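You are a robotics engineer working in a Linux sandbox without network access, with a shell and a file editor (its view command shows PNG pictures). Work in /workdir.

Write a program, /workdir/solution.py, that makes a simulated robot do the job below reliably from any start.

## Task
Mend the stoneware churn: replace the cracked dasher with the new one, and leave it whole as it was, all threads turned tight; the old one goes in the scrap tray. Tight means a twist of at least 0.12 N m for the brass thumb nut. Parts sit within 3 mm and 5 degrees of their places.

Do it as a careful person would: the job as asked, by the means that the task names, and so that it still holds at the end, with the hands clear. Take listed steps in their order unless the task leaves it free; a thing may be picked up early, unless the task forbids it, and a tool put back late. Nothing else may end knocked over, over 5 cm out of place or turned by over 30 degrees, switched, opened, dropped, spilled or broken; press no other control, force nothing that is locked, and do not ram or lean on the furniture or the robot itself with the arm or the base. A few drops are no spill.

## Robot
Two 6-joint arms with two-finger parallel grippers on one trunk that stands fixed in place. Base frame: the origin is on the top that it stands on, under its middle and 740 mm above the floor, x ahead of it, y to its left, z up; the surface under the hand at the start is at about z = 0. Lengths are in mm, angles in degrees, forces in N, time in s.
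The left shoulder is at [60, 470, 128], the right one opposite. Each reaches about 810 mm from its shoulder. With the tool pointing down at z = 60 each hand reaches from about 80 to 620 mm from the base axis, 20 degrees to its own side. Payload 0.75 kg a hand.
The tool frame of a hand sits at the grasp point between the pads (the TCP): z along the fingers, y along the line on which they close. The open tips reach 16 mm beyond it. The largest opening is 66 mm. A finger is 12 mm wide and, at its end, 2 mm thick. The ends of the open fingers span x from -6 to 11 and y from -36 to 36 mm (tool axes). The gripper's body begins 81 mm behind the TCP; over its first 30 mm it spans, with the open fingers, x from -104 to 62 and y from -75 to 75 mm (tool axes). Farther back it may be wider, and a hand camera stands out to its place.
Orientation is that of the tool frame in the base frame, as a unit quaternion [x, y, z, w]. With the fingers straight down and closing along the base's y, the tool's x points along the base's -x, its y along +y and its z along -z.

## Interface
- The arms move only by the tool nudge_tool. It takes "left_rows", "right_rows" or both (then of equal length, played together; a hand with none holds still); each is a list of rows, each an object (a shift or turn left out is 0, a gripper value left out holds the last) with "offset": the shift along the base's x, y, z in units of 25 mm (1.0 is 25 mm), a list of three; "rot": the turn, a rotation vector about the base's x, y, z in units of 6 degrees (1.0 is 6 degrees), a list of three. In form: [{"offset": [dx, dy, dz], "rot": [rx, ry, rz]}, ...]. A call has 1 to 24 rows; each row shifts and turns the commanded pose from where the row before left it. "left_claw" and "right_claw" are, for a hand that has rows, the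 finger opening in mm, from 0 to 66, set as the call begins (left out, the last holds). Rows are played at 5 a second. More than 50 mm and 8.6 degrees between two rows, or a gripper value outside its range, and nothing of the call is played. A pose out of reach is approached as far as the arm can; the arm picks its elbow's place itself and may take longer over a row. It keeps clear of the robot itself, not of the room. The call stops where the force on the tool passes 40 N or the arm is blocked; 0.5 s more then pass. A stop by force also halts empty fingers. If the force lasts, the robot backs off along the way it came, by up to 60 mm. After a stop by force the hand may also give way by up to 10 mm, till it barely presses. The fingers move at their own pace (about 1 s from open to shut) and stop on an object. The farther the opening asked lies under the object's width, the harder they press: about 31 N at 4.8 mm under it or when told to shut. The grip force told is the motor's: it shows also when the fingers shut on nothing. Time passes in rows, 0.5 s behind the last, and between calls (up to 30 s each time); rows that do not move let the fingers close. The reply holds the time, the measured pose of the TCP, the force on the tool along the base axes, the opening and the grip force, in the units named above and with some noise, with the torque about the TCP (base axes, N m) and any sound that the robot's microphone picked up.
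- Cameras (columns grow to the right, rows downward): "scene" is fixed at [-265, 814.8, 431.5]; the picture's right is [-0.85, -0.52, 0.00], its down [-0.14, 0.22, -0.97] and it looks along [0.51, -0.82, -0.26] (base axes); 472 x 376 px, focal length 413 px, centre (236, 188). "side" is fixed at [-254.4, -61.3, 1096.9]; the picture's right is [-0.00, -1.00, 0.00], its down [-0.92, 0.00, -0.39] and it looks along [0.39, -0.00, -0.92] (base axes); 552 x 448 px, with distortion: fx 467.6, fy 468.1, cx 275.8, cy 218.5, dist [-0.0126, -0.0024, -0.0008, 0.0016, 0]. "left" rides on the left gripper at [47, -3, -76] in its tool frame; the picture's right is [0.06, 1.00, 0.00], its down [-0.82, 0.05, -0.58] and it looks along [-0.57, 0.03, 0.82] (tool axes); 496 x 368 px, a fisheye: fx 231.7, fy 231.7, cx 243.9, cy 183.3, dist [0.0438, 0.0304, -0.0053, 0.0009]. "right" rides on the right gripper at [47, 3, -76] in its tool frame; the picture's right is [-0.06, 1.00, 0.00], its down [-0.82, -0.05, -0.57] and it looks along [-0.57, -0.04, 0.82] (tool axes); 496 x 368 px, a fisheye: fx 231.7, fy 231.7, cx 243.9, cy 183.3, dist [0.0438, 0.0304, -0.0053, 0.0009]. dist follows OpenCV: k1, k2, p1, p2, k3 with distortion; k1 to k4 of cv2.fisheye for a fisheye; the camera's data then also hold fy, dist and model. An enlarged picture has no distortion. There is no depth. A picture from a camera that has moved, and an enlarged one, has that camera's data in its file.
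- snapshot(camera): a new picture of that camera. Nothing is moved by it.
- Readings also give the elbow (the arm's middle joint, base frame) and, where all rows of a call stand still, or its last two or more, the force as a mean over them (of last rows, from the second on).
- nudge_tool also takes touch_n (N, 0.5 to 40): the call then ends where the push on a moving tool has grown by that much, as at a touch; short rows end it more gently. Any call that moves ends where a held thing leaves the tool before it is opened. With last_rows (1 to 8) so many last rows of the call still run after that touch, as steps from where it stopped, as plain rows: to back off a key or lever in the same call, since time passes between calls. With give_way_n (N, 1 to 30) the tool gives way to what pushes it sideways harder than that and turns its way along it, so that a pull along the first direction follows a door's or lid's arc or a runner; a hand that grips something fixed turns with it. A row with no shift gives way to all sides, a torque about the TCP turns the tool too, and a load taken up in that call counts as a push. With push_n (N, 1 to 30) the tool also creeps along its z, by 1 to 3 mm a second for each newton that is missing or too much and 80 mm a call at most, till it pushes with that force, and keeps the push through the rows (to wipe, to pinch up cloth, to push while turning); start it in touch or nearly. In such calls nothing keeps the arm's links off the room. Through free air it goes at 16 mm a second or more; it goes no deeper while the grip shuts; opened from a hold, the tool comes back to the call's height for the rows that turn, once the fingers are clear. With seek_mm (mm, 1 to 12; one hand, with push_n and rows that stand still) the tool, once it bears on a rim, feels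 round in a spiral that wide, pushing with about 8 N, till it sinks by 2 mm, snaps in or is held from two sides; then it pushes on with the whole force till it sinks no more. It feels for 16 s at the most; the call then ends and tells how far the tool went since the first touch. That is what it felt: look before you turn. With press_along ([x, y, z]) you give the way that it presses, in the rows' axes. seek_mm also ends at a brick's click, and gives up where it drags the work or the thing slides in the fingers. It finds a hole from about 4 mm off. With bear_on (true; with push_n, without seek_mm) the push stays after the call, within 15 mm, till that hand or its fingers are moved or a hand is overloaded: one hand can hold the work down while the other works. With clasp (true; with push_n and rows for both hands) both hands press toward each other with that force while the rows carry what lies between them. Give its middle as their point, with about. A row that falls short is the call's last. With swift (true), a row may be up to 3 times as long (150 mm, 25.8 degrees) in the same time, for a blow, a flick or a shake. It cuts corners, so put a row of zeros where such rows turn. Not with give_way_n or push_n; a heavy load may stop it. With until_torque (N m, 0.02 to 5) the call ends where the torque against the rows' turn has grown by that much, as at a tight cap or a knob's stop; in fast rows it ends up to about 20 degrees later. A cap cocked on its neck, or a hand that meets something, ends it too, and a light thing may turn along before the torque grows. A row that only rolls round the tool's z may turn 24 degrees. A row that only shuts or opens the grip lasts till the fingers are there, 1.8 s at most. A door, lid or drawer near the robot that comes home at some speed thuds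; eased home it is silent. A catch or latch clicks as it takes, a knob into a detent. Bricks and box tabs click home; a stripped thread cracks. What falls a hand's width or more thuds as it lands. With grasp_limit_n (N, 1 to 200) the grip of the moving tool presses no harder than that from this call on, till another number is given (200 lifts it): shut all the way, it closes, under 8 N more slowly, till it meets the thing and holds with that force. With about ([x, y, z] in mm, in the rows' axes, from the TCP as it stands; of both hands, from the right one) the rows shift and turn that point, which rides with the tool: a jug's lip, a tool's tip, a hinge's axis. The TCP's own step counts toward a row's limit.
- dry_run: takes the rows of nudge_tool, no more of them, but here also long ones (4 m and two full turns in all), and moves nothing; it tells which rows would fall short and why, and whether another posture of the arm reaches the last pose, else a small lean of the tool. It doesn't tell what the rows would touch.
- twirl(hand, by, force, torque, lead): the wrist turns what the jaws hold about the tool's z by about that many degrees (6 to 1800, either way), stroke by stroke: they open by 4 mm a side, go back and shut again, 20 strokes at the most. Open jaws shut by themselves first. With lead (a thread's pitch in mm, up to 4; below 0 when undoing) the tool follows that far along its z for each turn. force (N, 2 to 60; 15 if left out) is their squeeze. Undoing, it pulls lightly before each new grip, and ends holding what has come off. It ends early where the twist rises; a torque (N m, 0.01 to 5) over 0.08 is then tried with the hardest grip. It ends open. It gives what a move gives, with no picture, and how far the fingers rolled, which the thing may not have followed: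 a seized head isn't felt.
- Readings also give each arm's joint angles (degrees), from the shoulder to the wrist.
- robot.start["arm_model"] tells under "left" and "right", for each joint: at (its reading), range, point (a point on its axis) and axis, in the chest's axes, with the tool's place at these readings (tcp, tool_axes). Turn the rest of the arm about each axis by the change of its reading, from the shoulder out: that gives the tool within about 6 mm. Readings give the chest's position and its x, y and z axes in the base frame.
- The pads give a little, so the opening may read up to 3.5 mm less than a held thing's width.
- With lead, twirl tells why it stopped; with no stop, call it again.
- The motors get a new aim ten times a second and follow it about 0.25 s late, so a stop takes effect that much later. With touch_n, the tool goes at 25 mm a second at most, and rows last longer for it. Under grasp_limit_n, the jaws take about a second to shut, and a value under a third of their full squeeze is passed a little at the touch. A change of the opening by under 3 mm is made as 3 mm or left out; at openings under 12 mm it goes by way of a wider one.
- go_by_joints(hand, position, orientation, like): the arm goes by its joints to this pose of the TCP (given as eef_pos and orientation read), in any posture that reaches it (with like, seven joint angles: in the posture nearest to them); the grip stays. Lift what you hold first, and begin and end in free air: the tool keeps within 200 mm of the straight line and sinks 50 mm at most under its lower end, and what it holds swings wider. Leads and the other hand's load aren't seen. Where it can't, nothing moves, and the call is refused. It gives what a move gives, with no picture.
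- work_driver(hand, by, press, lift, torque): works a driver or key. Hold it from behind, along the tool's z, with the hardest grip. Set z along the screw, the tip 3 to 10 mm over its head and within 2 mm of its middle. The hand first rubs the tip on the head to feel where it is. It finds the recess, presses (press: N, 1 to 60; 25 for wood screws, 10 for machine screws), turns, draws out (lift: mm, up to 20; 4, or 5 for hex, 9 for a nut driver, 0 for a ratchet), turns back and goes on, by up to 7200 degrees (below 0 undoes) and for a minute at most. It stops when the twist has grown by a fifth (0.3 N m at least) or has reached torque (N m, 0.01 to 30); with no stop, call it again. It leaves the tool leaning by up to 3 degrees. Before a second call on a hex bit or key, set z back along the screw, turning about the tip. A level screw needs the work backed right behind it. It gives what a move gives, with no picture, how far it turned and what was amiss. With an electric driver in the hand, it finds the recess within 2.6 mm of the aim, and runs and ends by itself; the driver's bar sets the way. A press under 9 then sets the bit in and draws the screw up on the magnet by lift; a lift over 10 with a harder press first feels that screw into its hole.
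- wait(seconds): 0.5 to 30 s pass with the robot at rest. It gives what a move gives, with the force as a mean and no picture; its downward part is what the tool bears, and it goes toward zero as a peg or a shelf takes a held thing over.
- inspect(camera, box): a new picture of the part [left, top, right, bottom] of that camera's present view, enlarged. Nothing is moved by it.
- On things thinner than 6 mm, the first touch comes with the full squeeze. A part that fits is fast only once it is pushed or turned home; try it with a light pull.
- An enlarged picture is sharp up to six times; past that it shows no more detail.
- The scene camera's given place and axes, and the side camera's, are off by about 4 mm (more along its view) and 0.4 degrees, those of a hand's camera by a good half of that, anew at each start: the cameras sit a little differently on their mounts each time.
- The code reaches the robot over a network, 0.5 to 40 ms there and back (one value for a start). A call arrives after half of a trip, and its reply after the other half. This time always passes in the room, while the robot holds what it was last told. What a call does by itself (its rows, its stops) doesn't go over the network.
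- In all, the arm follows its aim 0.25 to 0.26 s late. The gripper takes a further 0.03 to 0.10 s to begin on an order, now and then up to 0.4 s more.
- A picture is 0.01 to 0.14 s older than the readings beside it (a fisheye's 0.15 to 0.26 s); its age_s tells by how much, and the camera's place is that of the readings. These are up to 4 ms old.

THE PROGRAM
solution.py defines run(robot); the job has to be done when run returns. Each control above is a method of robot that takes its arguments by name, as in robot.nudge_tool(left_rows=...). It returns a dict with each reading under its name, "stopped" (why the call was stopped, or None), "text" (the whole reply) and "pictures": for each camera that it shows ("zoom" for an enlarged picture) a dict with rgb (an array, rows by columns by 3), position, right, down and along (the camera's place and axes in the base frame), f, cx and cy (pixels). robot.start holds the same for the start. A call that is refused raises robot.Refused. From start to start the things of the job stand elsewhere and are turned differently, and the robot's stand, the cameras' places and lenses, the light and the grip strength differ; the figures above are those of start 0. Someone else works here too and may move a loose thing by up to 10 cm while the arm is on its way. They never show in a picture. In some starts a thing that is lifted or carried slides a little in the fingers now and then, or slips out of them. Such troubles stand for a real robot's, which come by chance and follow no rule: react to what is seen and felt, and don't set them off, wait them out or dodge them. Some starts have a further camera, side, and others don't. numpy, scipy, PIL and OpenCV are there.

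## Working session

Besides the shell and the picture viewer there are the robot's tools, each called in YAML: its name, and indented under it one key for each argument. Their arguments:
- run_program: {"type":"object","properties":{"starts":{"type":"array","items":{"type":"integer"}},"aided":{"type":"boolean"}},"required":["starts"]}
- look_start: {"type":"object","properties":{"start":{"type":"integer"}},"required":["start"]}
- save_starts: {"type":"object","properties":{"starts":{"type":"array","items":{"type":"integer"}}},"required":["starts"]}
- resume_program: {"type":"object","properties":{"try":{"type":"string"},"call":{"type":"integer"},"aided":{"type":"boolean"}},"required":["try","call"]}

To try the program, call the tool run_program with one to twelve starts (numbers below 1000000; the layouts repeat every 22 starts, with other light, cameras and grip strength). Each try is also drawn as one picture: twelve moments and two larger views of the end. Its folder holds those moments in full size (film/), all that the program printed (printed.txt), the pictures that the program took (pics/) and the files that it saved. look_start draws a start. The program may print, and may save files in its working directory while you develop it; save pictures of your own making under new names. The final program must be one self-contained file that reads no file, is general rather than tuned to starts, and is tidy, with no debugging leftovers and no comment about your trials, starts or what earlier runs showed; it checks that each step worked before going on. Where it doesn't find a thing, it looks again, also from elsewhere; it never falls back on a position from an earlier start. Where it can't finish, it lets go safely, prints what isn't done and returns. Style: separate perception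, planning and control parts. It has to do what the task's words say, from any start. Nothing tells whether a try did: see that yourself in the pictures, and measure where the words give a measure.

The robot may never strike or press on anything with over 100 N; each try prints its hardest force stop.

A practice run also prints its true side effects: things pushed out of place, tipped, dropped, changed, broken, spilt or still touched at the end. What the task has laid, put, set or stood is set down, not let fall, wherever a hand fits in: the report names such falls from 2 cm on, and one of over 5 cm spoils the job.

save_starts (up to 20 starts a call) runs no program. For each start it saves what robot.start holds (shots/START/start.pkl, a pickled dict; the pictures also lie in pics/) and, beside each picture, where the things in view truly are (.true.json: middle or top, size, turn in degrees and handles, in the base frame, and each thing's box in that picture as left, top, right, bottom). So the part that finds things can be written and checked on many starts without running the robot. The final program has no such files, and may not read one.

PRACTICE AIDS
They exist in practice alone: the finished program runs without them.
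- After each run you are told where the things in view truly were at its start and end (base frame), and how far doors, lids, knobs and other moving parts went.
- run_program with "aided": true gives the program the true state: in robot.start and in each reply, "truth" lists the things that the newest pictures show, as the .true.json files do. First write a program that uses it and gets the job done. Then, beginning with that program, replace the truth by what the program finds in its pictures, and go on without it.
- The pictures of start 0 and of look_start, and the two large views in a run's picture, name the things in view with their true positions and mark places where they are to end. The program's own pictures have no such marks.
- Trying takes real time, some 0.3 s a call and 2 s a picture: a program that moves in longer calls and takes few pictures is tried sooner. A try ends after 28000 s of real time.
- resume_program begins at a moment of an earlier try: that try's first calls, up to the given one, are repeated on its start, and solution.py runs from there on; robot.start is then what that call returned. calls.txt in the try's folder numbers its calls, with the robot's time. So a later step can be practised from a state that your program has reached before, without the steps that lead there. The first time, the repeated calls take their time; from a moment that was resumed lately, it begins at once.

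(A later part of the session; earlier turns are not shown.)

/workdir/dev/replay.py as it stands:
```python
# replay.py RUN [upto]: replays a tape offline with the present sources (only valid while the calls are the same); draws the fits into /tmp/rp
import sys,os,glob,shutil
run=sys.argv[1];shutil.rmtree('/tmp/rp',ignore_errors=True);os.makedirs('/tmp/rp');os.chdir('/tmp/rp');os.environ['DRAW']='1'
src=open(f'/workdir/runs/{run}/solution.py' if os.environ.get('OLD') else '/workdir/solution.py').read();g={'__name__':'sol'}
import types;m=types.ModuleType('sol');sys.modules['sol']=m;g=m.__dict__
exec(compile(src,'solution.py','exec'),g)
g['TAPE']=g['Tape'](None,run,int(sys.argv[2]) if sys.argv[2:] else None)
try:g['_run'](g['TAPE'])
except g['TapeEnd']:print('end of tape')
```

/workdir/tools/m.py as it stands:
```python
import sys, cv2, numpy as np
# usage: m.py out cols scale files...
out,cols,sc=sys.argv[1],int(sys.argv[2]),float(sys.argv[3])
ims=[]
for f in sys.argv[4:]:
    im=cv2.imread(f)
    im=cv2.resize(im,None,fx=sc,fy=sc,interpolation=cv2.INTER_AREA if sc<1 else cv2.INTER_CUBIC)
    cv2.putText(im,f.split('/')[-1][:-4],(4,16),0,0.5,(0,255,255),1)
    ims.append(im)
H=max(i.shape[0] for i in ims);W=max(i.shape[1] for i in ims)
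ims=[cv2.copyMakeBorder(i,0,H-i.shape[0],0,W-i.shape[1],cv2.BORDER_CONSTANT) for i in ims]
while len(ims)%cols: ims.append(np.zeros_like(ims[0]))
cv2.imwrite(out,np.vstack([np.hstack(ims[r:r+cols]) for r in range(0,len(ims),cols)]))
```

View /workdir/view/a.png

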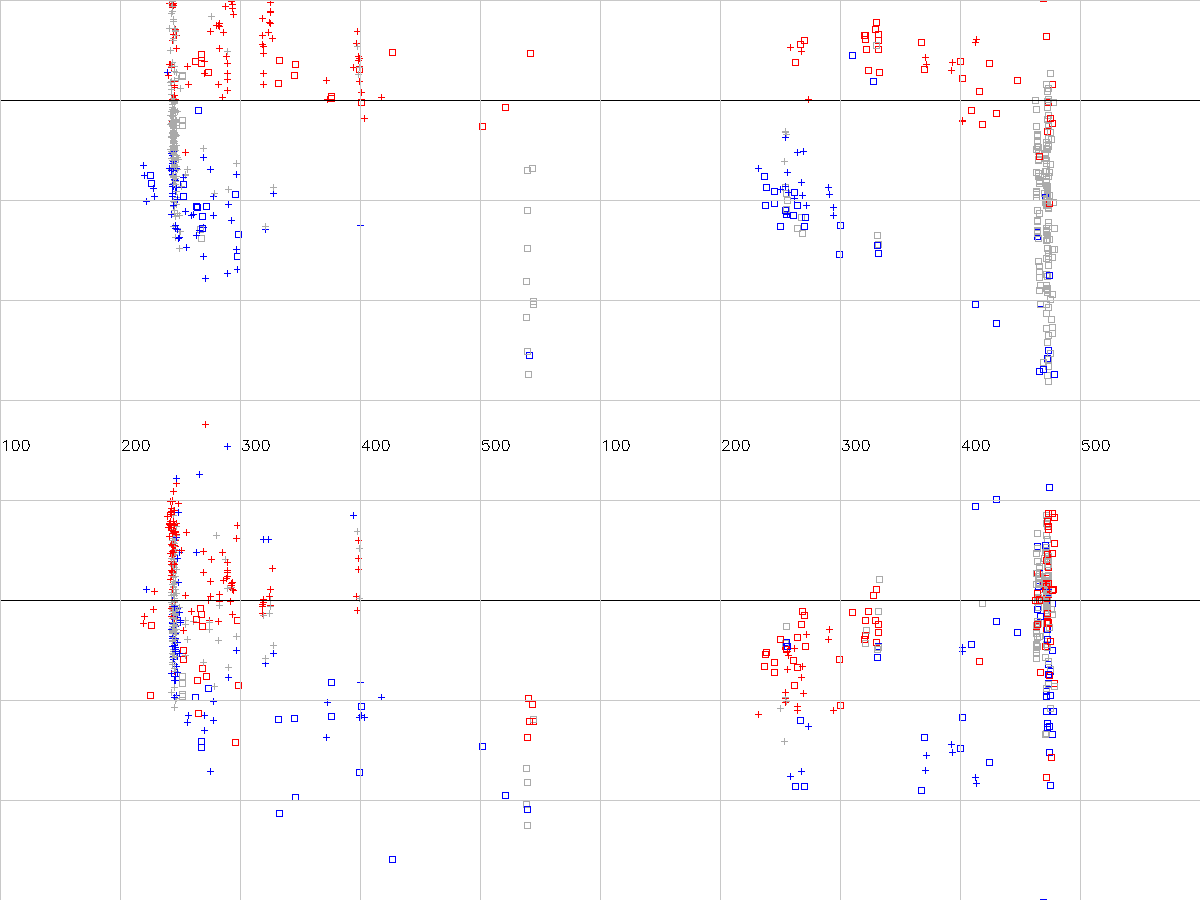

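```bash
cd /workdir/dev; export OMP_NUM_THREADS=1 OPENBLAS_NUM_THREADS=1; OLD=1 python replay.py 017_start0 206; cp /tmp/rp/f0204_observe_churn.jpg /tmp/a1.jpg; cp /tmp/rp/f0206_observe_churn.jpg /tmp/a2.jpg; python ../tools/m.py ../view/a.png 2 0.75 /tmp/a1.jpg /tmp/a2.jpg
```

```text
sol.Trouble: the churn wasn't where it had been
```

View /workdir/view/a.png

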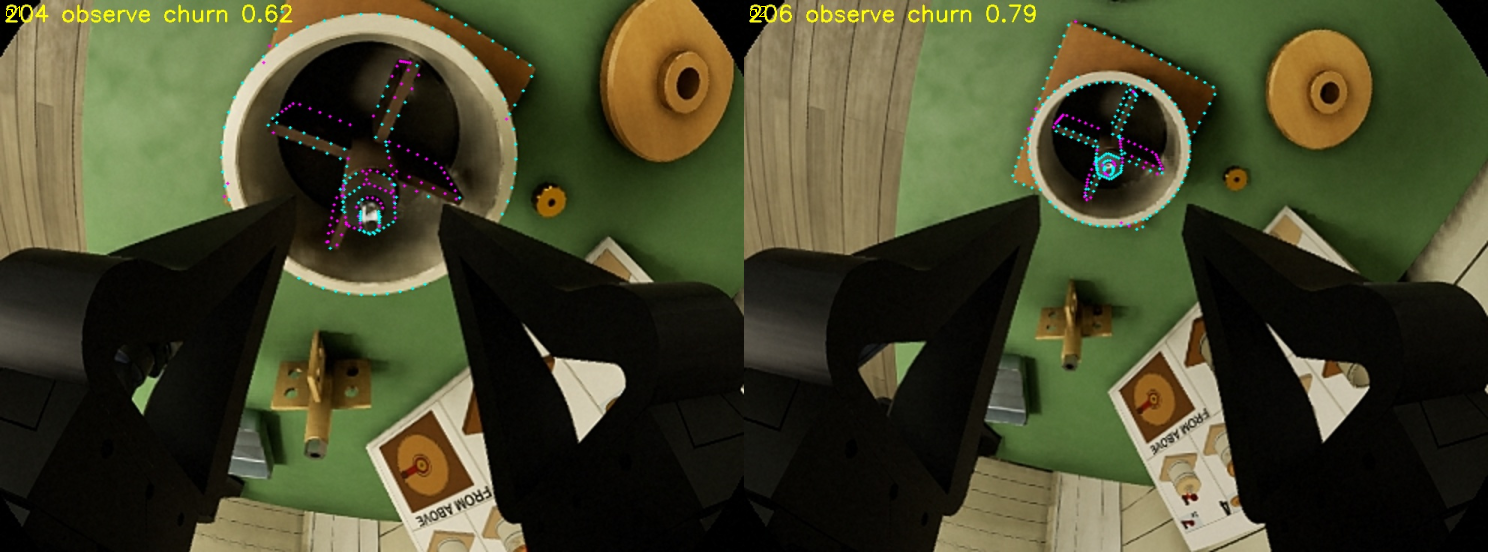

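```bash
cd /workdir/dev; wc -l src/*.py; cat src/10_geometry.py src/20_shapes.py src/25_parts.py
```

```text
  120 src/10_geometry.py
  267 src/20_shapes.py
  153 src/25_parts.py
  151 src/30_estimate.py
  190 src/40_scene.py
  226 src/50_plan.py
  159 src/60_control.py
  355 src/70_job.py
 1621 total
"""Replace the cracked dasher of the stoneware churn.

Lengths are in mm and angles in degrees; a pose is a 4 x 4 matrix.
"""
from dataclasses import dataclass
from itertools import product
from typing import NamedTuple

import cv2
import numpy as np
from scipy.spatial.transform import Rotation

HANDS = ("left", "right")
UP = np.array([0.0, 0.0, 1.0])


class Trouble(Exception):
    """A step that did not work."""


# ============================================================================
# Geometry
# ============================================================================

def frame(place=(0, 0, 0), axes=np.eye(3)):
    T = np.eye(4)
    T[:3, :3], T[:3, 3] = axes, place
    return T


def turn(rotation_vector):
    return cv2.Rodrigues(np.radians(np.asarray(rotation_vector, float)))[0]


def turn_of(axes):
    return Rotation.from_matrix(axes).as_rotvec(degrees=True)


def upright(x=0.0, y=0.0, z=0.0, yaw=0.0):
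    return frame((x, y, z), turn((0, 0, yaw)))


def raised(T, height):
    return upright(z=height) @ T


def inv(T):
    return frame(-T[:3, :3].T @ T[:3, 3], T[:3, :3].T)


def apply(T, points):
    return np.asarray(points, float) @ T[:3, :3].T + T[:3, 3]


def exp6(change):
    return frame(change[:3], turn(change[3:]))


def log6(T):
    return np.r_[T[:3, 3], turn_of(T[:3, :3])]


def norm(v):
    return np.linalg.norm(v, axis=-1)


def unit(v):
    v = np.asarray(v, float)
    return v / (norm(v)[..., None] + 1e-12)


def limited(v, length):
    return v * min(1, length / (norm(v) + 1e-12))


def wrap(angle, period=360.0):
    return (angle + period / 2) % period - period / 2


def bearing(v):
    return np.degrees(np.arctan2(v[1], v[0]))


def yaw_of(T):
    return bearing(T[:2, 0])


def tilt_of(T):
    return np.degrees(np.arccos(np.clip(T[2, 2], -1, 1)))


def nearest_turn(T, like, period):
    """Of the poses that look the same as T, the one most like another."""
    yaw = yaw_of(inv(T) @ like)
    return T @ upright(yaw=yaw - wrap(yaw, period) if period else yaw)


def pairs(items):
    return zip(items, items[1:])


def ring(radius, count, phase=0.0):
    angles = np.radians(phase + np.arange(count) * 360.0 / count)
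    return radius * np.c_[np.cos(angles), np.sin(angles)]


def hexagon(across_flats):
    return ring(across_flats / np.sqrt(3), 6, 30)


def at_height(points, z):
    return np.c_[points, np.full(len(points), z)]


def covariance(*deviations):
    return np.diag(np.square(np.hstack(deviations).astype(float)))


def rect(x0, x1, y0, y1):
    return np.array([(x0, y0), (x1, y0), (x1, y1), (x0, y1)], float)
# ============================================================================
# Perception: shapes, and fitting them to the edges in a picture
# ============================================================================

class Shape:
    """A body as samples along its edges, and as convex solids that hide what lies behind them."""

    def __init__(self):
        self.edges = np.zeros((0, 15))  # point, step to the next, normals and widths of the two faces, weight
        self.tubes = np.zeros((0, 6))   # point on an upright axis, radius, step to the next, side
        self.solids = []                # half-spaces: normal, offset

    def _edge(self, points, tangent, normal_a, normal_b, width_a, width_b, weight):
        columns = (points, tangent, normal_a, normal_b, [width_a, width_b, weight])
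        self.edges = np.vstack([self.edges, np.hstack([np.broadcast_to(c, points.shape) for c in columns])])

    def lathe(self, profile, at=(0, 0), count=48, rungs=4, weights=None):
        """A turned body. The profile of (radius, height) runs outwards, up, inwards and down a bore."""
        profile = np.array(profile, float)
        out, middle = np.c_[ring(1, count, 180 / count), np.zeros(count)], np.r_[at, 0.0]
        steps = np.diff(profile, axis=0)
        normals = [(step[1] * out - step[0] * UP) / norm(step) for step in steps]
        for i, weight in enumerate(weights or [1] * (len(profile) - 2)):
            if weight:
                points = middle + profile[i + 1, 0] * out + profile[i + 1, 1] * UP
                step = np.cross(UP, out) * 2 * np.pi * profile[i + 1, 0] / count
                self._edge(points, step, normals[i], normals[i + 1], *norm(steps[i:i + 2]), weight)
        for (r0, z0), (r1, z1) in zip(profile, profile[1:]):
            if z1 <= z0:
                continue
            if abs(r1 - r0) < 0.2 * (z1 - z0):
                for k in (np.arange(rungs) + 0.5) / max(rungs, 1):
                    rung = [*at, z0 + k * (z1 - z0), r0 + k * (r1 - r0), (z1 - z0) / rungs]
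                    self.tubes = np.vstack([self.tubes, rung + [1], rung + [-1]])
            faces = unit(np.c_[ring(z1 - z0, 24), np.full(24, r0 - r1)])
            feet = middle + np.c_[ring(0.99 * r0, 24), np.full(24, z0)]
            self.solids.append(np.vstack([np.c_[faces, (faces * feet).sum(1)], [0, 0, 1, z1], [0, 0, -1, -z0]]))
        return self

    def prism(self, polygon, z0, z1, along=6, up=2, top=1, bottom=1):
        """An upright prism on a convex, anticlockwise polygon. With no bottom edges, the top ones always count."""
        corners = np.c_[polygon, np.zeros(len(polygon))]
        sides = np.roll(corners, -1, 0) - corners
        lengths, normals = norm(sides), unit(np.cross(sides, UP))
        counts = zip(np.broadcast_to(along, len(corners)), np.broadcast_to(up, len(corners)))
        for i, (n, m) in enumerate(counts):
            for z, sign, weight in ((z1, 1, top), (z0, -1, bottom)):
                if weight and n:
                    points = corners[i] + spread(n) * sides[i] + z * UP
                    self._edge(points, sides[i] / n, normals[i], sign * UP, z1 - z0 if bottom else 999, lengths[i - 1], weight)
            if m:
                points = corners[i] + (z0 + spread(m) * (z1 - z0)) * UP
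                self._edge(points, UP * (z1 - z0) / m, normals[i - 1], normals[i], lengths[i - 1], lengths[i], 1)
        self.solids.append(np.vstack([np.c_[normals, (normals * corners).sum(1)], [0, 0, 1, z1], [0, 0, -1, -z0]]))
        return self

    def hole(self, polygon, z, along=3):
        """The rim of a hole in a level face."""
        corners = np.c_[polygon, np.full(len(polygon), z)]
        for corner, side in zip(corners, np.roll(corners, -1, 0) - corners):
            self._edge(corner + spread(along) * side, side / along, UP, unit(np.cross(UP, side)), 6, 12, 1)
        return self

    def wedge(self, near, far, around=(0,) * 4, lengthwise=(0,) * 4):
        """A convex body between two quadrilaterals, sampled round the near one and along its length."""
        near, far = np.array(near, float), np.array(far, float)
        middle = np.vstack([near, far]).mean(0)

        def plane(p, q, r):
            normal = unit(np.cross(q - p, r - p))
            normal *= np.sign(normal @ (p - middle))
            return np.r_[normal, normal @ p]

        sides = [plane(near[i], near[(i + 1) % 4], far[i]) for i in range(4)]
        cap = plane(*near[:3])
        for i in range(4):
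            for end, face, n in ((near[(i + 1) % 4], cap, around[i]), (far[i], sides[i - 1], lengthwise[i])):
                if n:
                    self._edge(near[i] + spread(n) * (end - near[i]), (end - near[i]) / n, face[:3], sides[i][:3], 0, 0, 1)
        self.solids.append(np.array(sides + [cap, plane(*far[:3])]))
        return self

    def add(self, other, T=np.eye(4)):
        edges, tubes = other.edges.copy(), other.tubes.copy()
        edges[:, :3], tubes[:, :3] = apply(T, edges[:, :3]), apply(T, tubes[:, :3])
        for k in (3, 6, 9):
            edges[:, k:k + 3] = edges[:, k:k + 3] @ T[:3, :3].T
        self.edges, self.tubes = np.vstack([self.edges, edges]), np.vstack([self.tubes, tubes])
        self.solids += other.placed(T)
        return self

    def placed(self, T):
        """The solids, moved to the pose T."""
        turned = [solid[:, :3] @ T[:3, :3].T for solid in self.solids]
        return [np.c_[n, solid[:, 3] + n @ T[:3, 3]] for n, solid in zip(turned, self.solids)]

    def outline(self, eye, focal):
        """All samples as seen from the eye: points, tangents and weights (0 where no edge shows)."""
        e, u = self.edges, self.tubes
        ray = eye - e[:, :3]
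        a, b = (unit(ray) * e[:, 6:9]).sum(1), (unit(ray) * e[:, 9:12]).sum(1)
        crease = np.minimum(a * e[:, 12], b * e[:, 13]) * focal / norm(ray) > 3
        away = eye[:2] - u[:, :2]
        angle = np.arctan2(away[:, 1], away[:, 0]) + u[:, 5] * np.arccos(np.minimum(u[:, 3] / (norm(away) + 1e-6), 1))
        grazed = u[:, :3] + u[:, 3:4] * np.c_[np.cos(angle), np.sin(angle), np.zeros(len(u))]
        return (np.vstack([e[:, :3], grazed]), np.vstack([e[:, 3:6], u[:, 4:5] * UP]),
                np.r_[e[:, 14] * ((a * b < 0) + 0.5 * crease), norm(away) > 1.3 * u[:, 3]])


def depth_outside(points, solids):
    """For each point, at least how far it lies outside all the solids."""
    planes, first = stacked(solids)
    return np.maximum.reduceat(planes[:, :3] @ points.T - planes[:, 3:], first).min(0)


def stacked(solids):
    return np.vstack(solids), np.cumsum([0] + [len(solid) for solid in solids[:-1]])


def spread(count):
    return ((np.arange(count) + 0.5) / count)[:, None]


def hidden(points, eye, solids, grow=0.0):
    """Which points have one of the solids between them and the eye."""
    if not solids:
        return np.zeros(len(points), bool)
    planes, first = stacked(solids)
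    near = np.float32(planes[:, 3] + grow - planes[:, :3] @ eye)[:, None]
    far = np.float32(planes[:, 3:] + grow - planes[:, :3] @ points.T)
    share = far / (far - near + 1e-9)
    enter = np.maximum.reduceat(np.where(far < 0, np.where(near < 0, 2, share), 0), first)
    leave = np.minimum.reduceat(np.where(near < 0, share, 1), first)
    return (enter < leave).any(0)


class Fit(NamedTuple):
    pose: np.ndarray
    doubt: np.ndarray   # covariance of the pose
    match: float        # share of the visible outline that lies on edges
    seen: float         # share of the outline that is visible

    @property
    def good(self):
        return self.match > 0.68 and self.seen > 0.25


class View:
    """A picture with its lens; its methods take points in the camera's frame."""

    def __init__(self, picture):
        self.rgb = np.asarray(picture["rgb"])
        self.size = np.array(self.rgb.shape[1::-1])
        axes = np.array([picture["right"], picture["down"], picture["along"]], float).T
        self.pose = frame(picture["position"], Rotation.from_matrix(axes).as_matrix())
        self.focal = np.array([picture["f"], picture.get("fy", picture["f"])], float)
        self.centre = np.array([picture["cx"], picture["cy"]], float) - 0.5
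        self.fisheye, self.dist = picture.get("model") == "fisheye", picture.get("dist")
        self.smooth = cv2.GaussianBlur(self.rgb.astype(np.float32), (0, 0), 0.7)

    def pixels(self, points):
        if self.fisheye:
            r = norm(points[..., :2]) + 1e-9
            angle = np.minimum(np.arctan2(r, points[..., 2]), 1.6)
            flat = points[..., :2] * (angle * np.polyval([*self.dist[::-1], 1], angle ** 2) / r)[..., None]
        else:
            flat = points[..., :2] / np.maximum(points[..., 2:], 1e-3)
            if self.dist is not None:
                flat = flat * np.polyval([*self.dist[1::-1], 1], np.minimum(norm(flat) ** 2, 2))[..., None]
        return flat * self.focal + self.centre

    def inside(self, pixels, margin=0):
        return ((pixels >= margin) & (pixels <= self.size - 1 - margin)).all(-1)

    def showing(self, shape, T):
        """The samples that the shape itself doesn't hide: points, tangents and weights."""
        eye = inv(T)[:3, 3]
        points, tangents, weights = shape.outline(eye, self.focal[0])
        keep = np.flatnonzero(weights)
        keep = keep[~hidden(points[keep], eye, shape.solids, -0.15)]
        return points[keep], tangents[keep], weights[keep]

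    def visible(self, shape, T, blockers):
        """The samples that the picture shows: points, tangents and weights, and their share of the outline."""
        points, tangents, weights = self.showing(shape, T)
        ahead = apply(T, points)
        pixels = self.pixels(ahead)
        weights = weights * np.minimum(norm(self.pixels(apply(T, points + tangents)) - pixels) / 4, 1)
        keep = np.flatnonzero(self.inside(pixels, 3) & (ahead[:, 2] > 5))
        keep = keep[~hidden(ahead[keep], np.zeros(3), blockers)]
        return points[keep], tangents[keep], weights[keep], weights[keep].sum() / (weights.sum() + 1e-9)

    def project(self, T, points, tangents):
        """Pixels of samples, and the normals of their edges in the picture."""
        pixels = self.pixels(apply(T, points))
        step = self.pixels(apply(T, points + 0.1 * tangents)) - pixels
        return pixels, unit(np.c_[-step[:, 1], step[:, 0]])

    def edges_near(self, pixels, normals, reach):
        """Offset and strength of the likeliest edge along each normal."""
        offsets = np.arange(-reach - 1, reach + 1.01, 0.5)
        lines = pixels[:, None] + offsets[None, :, None] * normals[:, None]
        across = (normals[:, ::-1] * [1, -1])[:, None]
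        profile = sum(cv2.remap(self.smooth, (lines + k * across).astype(np.float32), None, cv2.INTER_LINEAR,
                                borderMode=cv2.BORDER_REPLICATE) for k in (-1.5, 0, 1.5)) / 3
        slope, offsets = norm(profile[:, 2:] - profile[:, :-2]), offsets[1:-1]
        peak = (slope[:, 1:-1] >= slope[:, :-2]) & (slope[:, 1:-1] > slope[:, 2:])
        score = peak * np.sqrt(slope[:, 1:-1]) * np.exp(-0.5 * (offsets[1:-1] / (0.7 * reach)) ** 2)
        best, rows = score.argmax(1) + 1, np.arange(len(pixels))
        a, b, c = (slope[rows, best + k] for k in (-1, 0, 1))
        found = score.max(1) > 0
        return found * (offsets[best] + 0.25 * (a - c) / np.minimum(a - 2 * b + c, -1e-6)), found * b

    def colours(self):
        """For each kind of colour, a picture that is 1 where it shows, -1 where not, and 0 where it is black."""
        hue, saturation, value = cv2.split(cv2.cvtColor(self.smooth / 255, cv2.COLOR_RGB2HSV))
        green = (70 < hue) & (hue < 165) & (saturation > 0.22)
        masks = {"green": green, "not green": ~green, "grey": ~green & (saturation < 0.3),
                 "wood": (12 < hue) & (hue < 62) & (saturation > 0.33),
                 "red": (np.abs(wrap(hue)) < 16) & (saturation > 0.5)}
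        return {name: np.float32((2 * mask - 1) * (value > 0.1)) for name, mask in masks.items()}

    def best_shift(self, pixels, normals, weights, reach):
        """The shift of a whole outline that brings most of it onto edges."""
        steps = np.linspace(-reach, reach, 2 * min(int(reach), 14) + 1)
        shifts = np.stack(np.meshgrid(steps, steps), -1).reshape(-1, 1, 2)
        sides = [cv2.remap(self.smooth, np.float32(pixels + shifts + k * normals), None, cv2.INTER_LINEAR,
                           borderMode=cv2.BORDER_REPLICATE) for k in (-1, 1)]
        scores = np.sqrt(np.minimum(norm(sides[0] - sides[1]), 80)) @ weights
        return shifts[(scores * (1 - 0.15 * norm(shifts[:, 0]) / reach)).argmax(), 0]

    def fit(self, shape, guess, doubt, blockers=()):
        """Fit a shape, starting at a guessed pose with the covariance doubt."""
        def slopes(T, points, normals):
            moved = self.pixels(np.array([apply(T @ step, points) for step in SMALL_STEPS]))
            return ((moved - self.pixels(apply(T, points))) * normals).sum(2).T / SMALL_STEP

        T, prior = guess, np.linalg.inv(doubt)
        points, tangents, weights, seen = self.visible(shape, T, blockers)
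        if weights.sum() < 6:
            return Fit(guess, doubt, 0.0, 0.0)
        pixels, normals = self.project(T, points, tangents)
        J = slopes(T, points, normals)
        reach = np.clip(2 + 2.5 * np.sqrt(((J @ doubt) * J).sum(1).mean()), 4, 42)
        offsets = normals @ self.best_shift(pixels, normals, weights, reach)
        T = T @ exp6(np.linalg.solve(J.T @ J + prior, J.T @ offsets))
        for stage, reach in enumerate(np.maximum(reach * np.array([0.3, 0.2, 0.1, 0.05, 0, 0]), [3, 3, 2, 2, 2, 2])):
            if stage % 3 == 0:
                points, tangents, weights, seen = self.visible(shape, T, blockers)
                if weights.sum() < 6:
                    return Fit(guess, doubt, 0.0, 0.0)
            pixels, normals = self.project(T, points, tangents)
            J = slopes(T, points, normals)
            offsets, strength = self.edges_near(pixels, normals, round(reach))
            targets = pixels + offsets[:, None] * normals
            for k in range(4):
                miss = ((self.pixels(apply(T, points)) - targets) * normals).sum(1)
                tolerance = max(0.5, reach / (2 + 1.5 * k))
                trust = weights * np.clip((strength - 3) / 12, 0, 1) / (1 + (miss / tolerance) ** 2) ** 1.5
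                information = (J.T * trust) @ J + prior
                T = T @ exp6(-np.linalg.solve(information, (J.T * trust) @ miss + prior @ log6(inv(guess) @ T)))
        matched = (np.abs(miss) < 1.0) & (strength > 5)
        return Fit(T, np.linalg.inv(information), weights @ matched / weights.sum(), seen)


SMALL_STEP = 0.01
SMALL_STEPS = [exp6(SMALL_STEP * step) for step in np.eye(6)]
# ============================================================================
# Perception: what the things look like. Each has its origin on its axis, at its foot.
# ============================================================================

def fingers(opening):
    shape = Shape()
    for side in (-1, 1):
        inner, root = opening / 2, opening / 2 + 3.5
        tip = [(x, side * y, 16) for x, y in rect(-1.85, 8.2, inner, inner + 1.6)]
        knuckle = [(x, side * y, -20) for x, y in rect(-14.8, 15.2, root, root + 14.4)]
        shape.wedge(tip, knuckle, [6, 1, 6, 0], [16, 0, 16, 0])
    return shape


def finger_shadow(opening):
    """The fingers with a margin, as things that hide others."""
    shape = Shape()
    for side in (-1, 1):
        inner = opening / 2 - 1.5
        tip = [(x, side * y, 17.5) for x, y in rect(-3.5, 9.5, inner, inner + 5)]
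        shape.wedge(tip, [(x, side * y, -60) for x, y in rect(-31, 25, inner, inner + 38)])
        shape.prism(rect(-25, 22, *sorted(side * (inner + np.array([22, 75])))), -75, -38, along=0, up=0)
    return shape


def crock_shape():
    """The board, the crock and the rod in it."""
    shape = Shape().lathe([(0, 15), (65.3, 15), (65.3, 105), (63.5, 106), (58, 106), (57, 105), (57, 25)],
                          count=60, rungs=0, weights=[0, 1, 1, 1, 1])
    shape.solids = []
    for k in range(12):
        shape.add(Shape().prism(rect(57.5, 62.5, -15.4, 15.4), 15, 104.5, along=0, up=0), upright(yaw=30 * k))
    shape.prism(rect(-90, 90, -80, 80), 0, 15.1, along=16, up=0, bottom=0)
    return shape.lathe([(0, 30), (4, 30), (4, 141.5)], rungs=6)


def stud_shape():
    return (Shape().lathe([(0, -12), (4, -12), (4, -0.4), (3, 0)], count=12, weights=[1, 0])
            .lathe([(0, 0), (3, 0), (3, 10), (2.1, 11), (0, 11)], count=12, rungs=6, weights=[0, 1, 1]))


def dasher_head():
    return Shape().prism(hexagon(17), 99, 111, along=5, bottom=0).lathe([(9, 111), (4.5, 111), (4.5, 100)], count=16)


def dasher_shape():
    shape = dasher_head().lathe([(0, 0), (10, 0), (10, 99), (8, 99)], count=24, rungs=8, weights=[0, 1])
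    for k in range(4):
        shape.add(Shape().prism(rect(10, 50, -2.5, 2.5), 0, 60, along=[6, 1, 6, 0], up=[0, 6, 6, 0]), upright(yaw=90 * k))
    return shape


def lid_shape():
    return (Shape().lathe([(0, 6), (66, 6), (66, 14.9), (62.9, 17.9), (23, 17.9)], count=72, rungs=0)
            .lathe([(30, 17.9), (23, 17.9), (23, 27), (22, 28), (12, 28), (12, 0)], count=32, rungs=0, weights=[0.5, 1, 1, 1]))


def crank_shape():
    return (Shape().lathe([(0, 0), (17, 0), (17, 12), (8, 12)], count=36, rungs=3).hole(hexagon(18), 12)
            .prism(rect(14, 65.5, -6.7, 6.7), 0.8, 7.2, along=[8, 2, 8, 0], up=0)
            .lathe([(0, 8.4), (8.9, 8.4), (8.9, 40), (7.4, 42), (0, 42)], at=(56, 0), count=16, rungs=5, weights=[0.5, 1, 1]))


def nut_shape():
    return (Shape().lathe([(0, 0), (13.1, 0), (13.1, 11)], count=24, rungs=2, weights=[0.3])
            .lathe([(12.5, 11), (12.5, 12), (3.35, 12), (3.35, 0)], count=32, rungs=0, weights=[1, 0.5]))


def tray_shape():
    shape = Shape()
    for k, (out, side) in enumerate([(85, 75), (75, 85)] * 2):
        wall = Shape().prism(rect(out - 3, out, -side, side), 2, 35, along=[0, 12, 0, 12], up=0, bottom=0.3)
        shape.add(wall, upright(yaw=90 * k))
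    return shape


def leaflet_shape():
    near, far = ([(x, -97, 0), (x, -1, 265), (x, 1, 265), (x, 97, 0)] for x in (-210, 210))
    return Shape().wedge(near, far, [16, 0, 16, 0], [30, 30, 0, 30]).wedge(far, near, [16, 0, 16, 0])


def robot_shape():
    """The mast, and the feet of both arms."""
    shape = Shape().lathe([(0, 0), (48, 0), (48, 70)], rungs=0)
    shape.wedge(at_height(rect(-35, 30, -28, 28), 60), at_height(rect(-230, -150, -28, 28), 600))
    for y in (-470, 470):
        shape.lathe([(0, 0), (105, 0), (105, 25)], at=(60, y), rungs=0).lathe([(0, 0), (65, 0), (65, 150)], at=(60, y), rungs=0)
        shape.prism(rect(-140, 60, y - 55, y + 55), 0, 80, along=0, up=0)
    return shape


def patch(outline, z, inner=0.0):
    """Points that fill an outline round the origin."""
    return at_height(np.vstack([outline * share for share in np.linspace(inner, 1, 4)]), z)


def border(x, y):
    """Points along a rectangle of these half sizes."""
    corners = rect(-x, x, -y, y)
    return np.vstack([a + spread(12) * (b - a) for a, b in zip(corners, np.roll(corners, -1, 0))])


@dataclass(eq=False)
class Kind:
    shape: Shape
    half: tuple           # half its length and width; a width of 0 stands for a circle
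    period: float         # the turn after which it looks about the same; 0 if round
    marks: list           # colours, and level patches of points where they show
    seat: float = 0.0     # height of its foot in the churn
    entry: float = 0.0    # height of its foot where it begins to go over what holds it there
    grip: float = 0.0     # height of the grasp point over its foot
    width: float = 0.0    # between the fingers
    opening: float = 0.0

    @property
    def radius(self):
        return norm(self.half)

    def distance(self, T, points):
        """How far points on the table lie from the footprint."""
        local = (points - T[:2, 3]) @ T[:2, :2]
        return norm(np.maximum(np.abs(local) - self.half, 0)) if self.half[1] else norm(local) - self.radius


def dasher_kind(colour):
    cross = np.vstack([ring(r, 4) for r in range(10, 50, 5)])
    marks = [("not green", at_height(cross, z)) for z in (10, 50)] + [(colour, patch(ring(6, 4), z)) for z in (45, 85)]
    return Kind(dasher_shape(), (51, 0), 90, marks + [("green", at_height(ring(62, 24), 0))],
                seat=30, entry=153, grip=86, width=20, opening=42)


KINDS = {
    "churn": Kind(crock_shape(), (90, 80), 180, [
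        ("wood", patch(border(85, 75), 15, 0.9)), ("not green", patch(ring(60, 24), 106)),
        ("green", at_height(border(100, 90), 0))]),
    "tray": Kind(tray_shape(), (85, 75), 180, [
        ("grey", patch(border(72, 62), 4)), ("not green", patch(border(80, 70), 35, 0.9)),
        ("green", at_height(border(95, 85), 0))]),
    "leaflet": Kind(leaflet_shape(), (210, 97), 180, [
        *[("not green", patch(border(203, 92 - 0.36 * z), z, 0.7)) for z in (0, 100, 200)],
        ("green", at_height(border(222, 109), 0))]),
    "new dasher": dasher_kind("wood"),
    "old dasher": dasher_kind("not green"),
    "lid": Kind(lid_shape(), (66, 0), 0, [("wood", patch(ring(60, 24), 18)), ("green", at_height(ring(76, 24), 0))],
                seat=100, entry=153, grip=36.5, width=46, opening=64),
    "crank": Kind(crank_shape(), (66, 0), 360, [
        ("red", patch(ring(14, 12), 12, 0.8)), ("red", at_height(np.c_[np.arange(20, 46, 3), np.zeros(9)], 7)),
        ("green", at_height(border(52, 26) + (25, 0), 0))], seat=129, entry=141, grip=20, width=34, opening=50),
    "nut": Kind(nut_shape(), (14, 0), 0, [("wood", patch(ring(9, 8), 12, 0.5)), ("green", at_height(ring(24, 16), 0))],
                seat=142, entry=153, grip=21.5, width=26, opening=40),
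    "stud": Kind(stud_shape(), (4, 0), 0, [], seat=142),
}
ROBOT = robot_shape()
```

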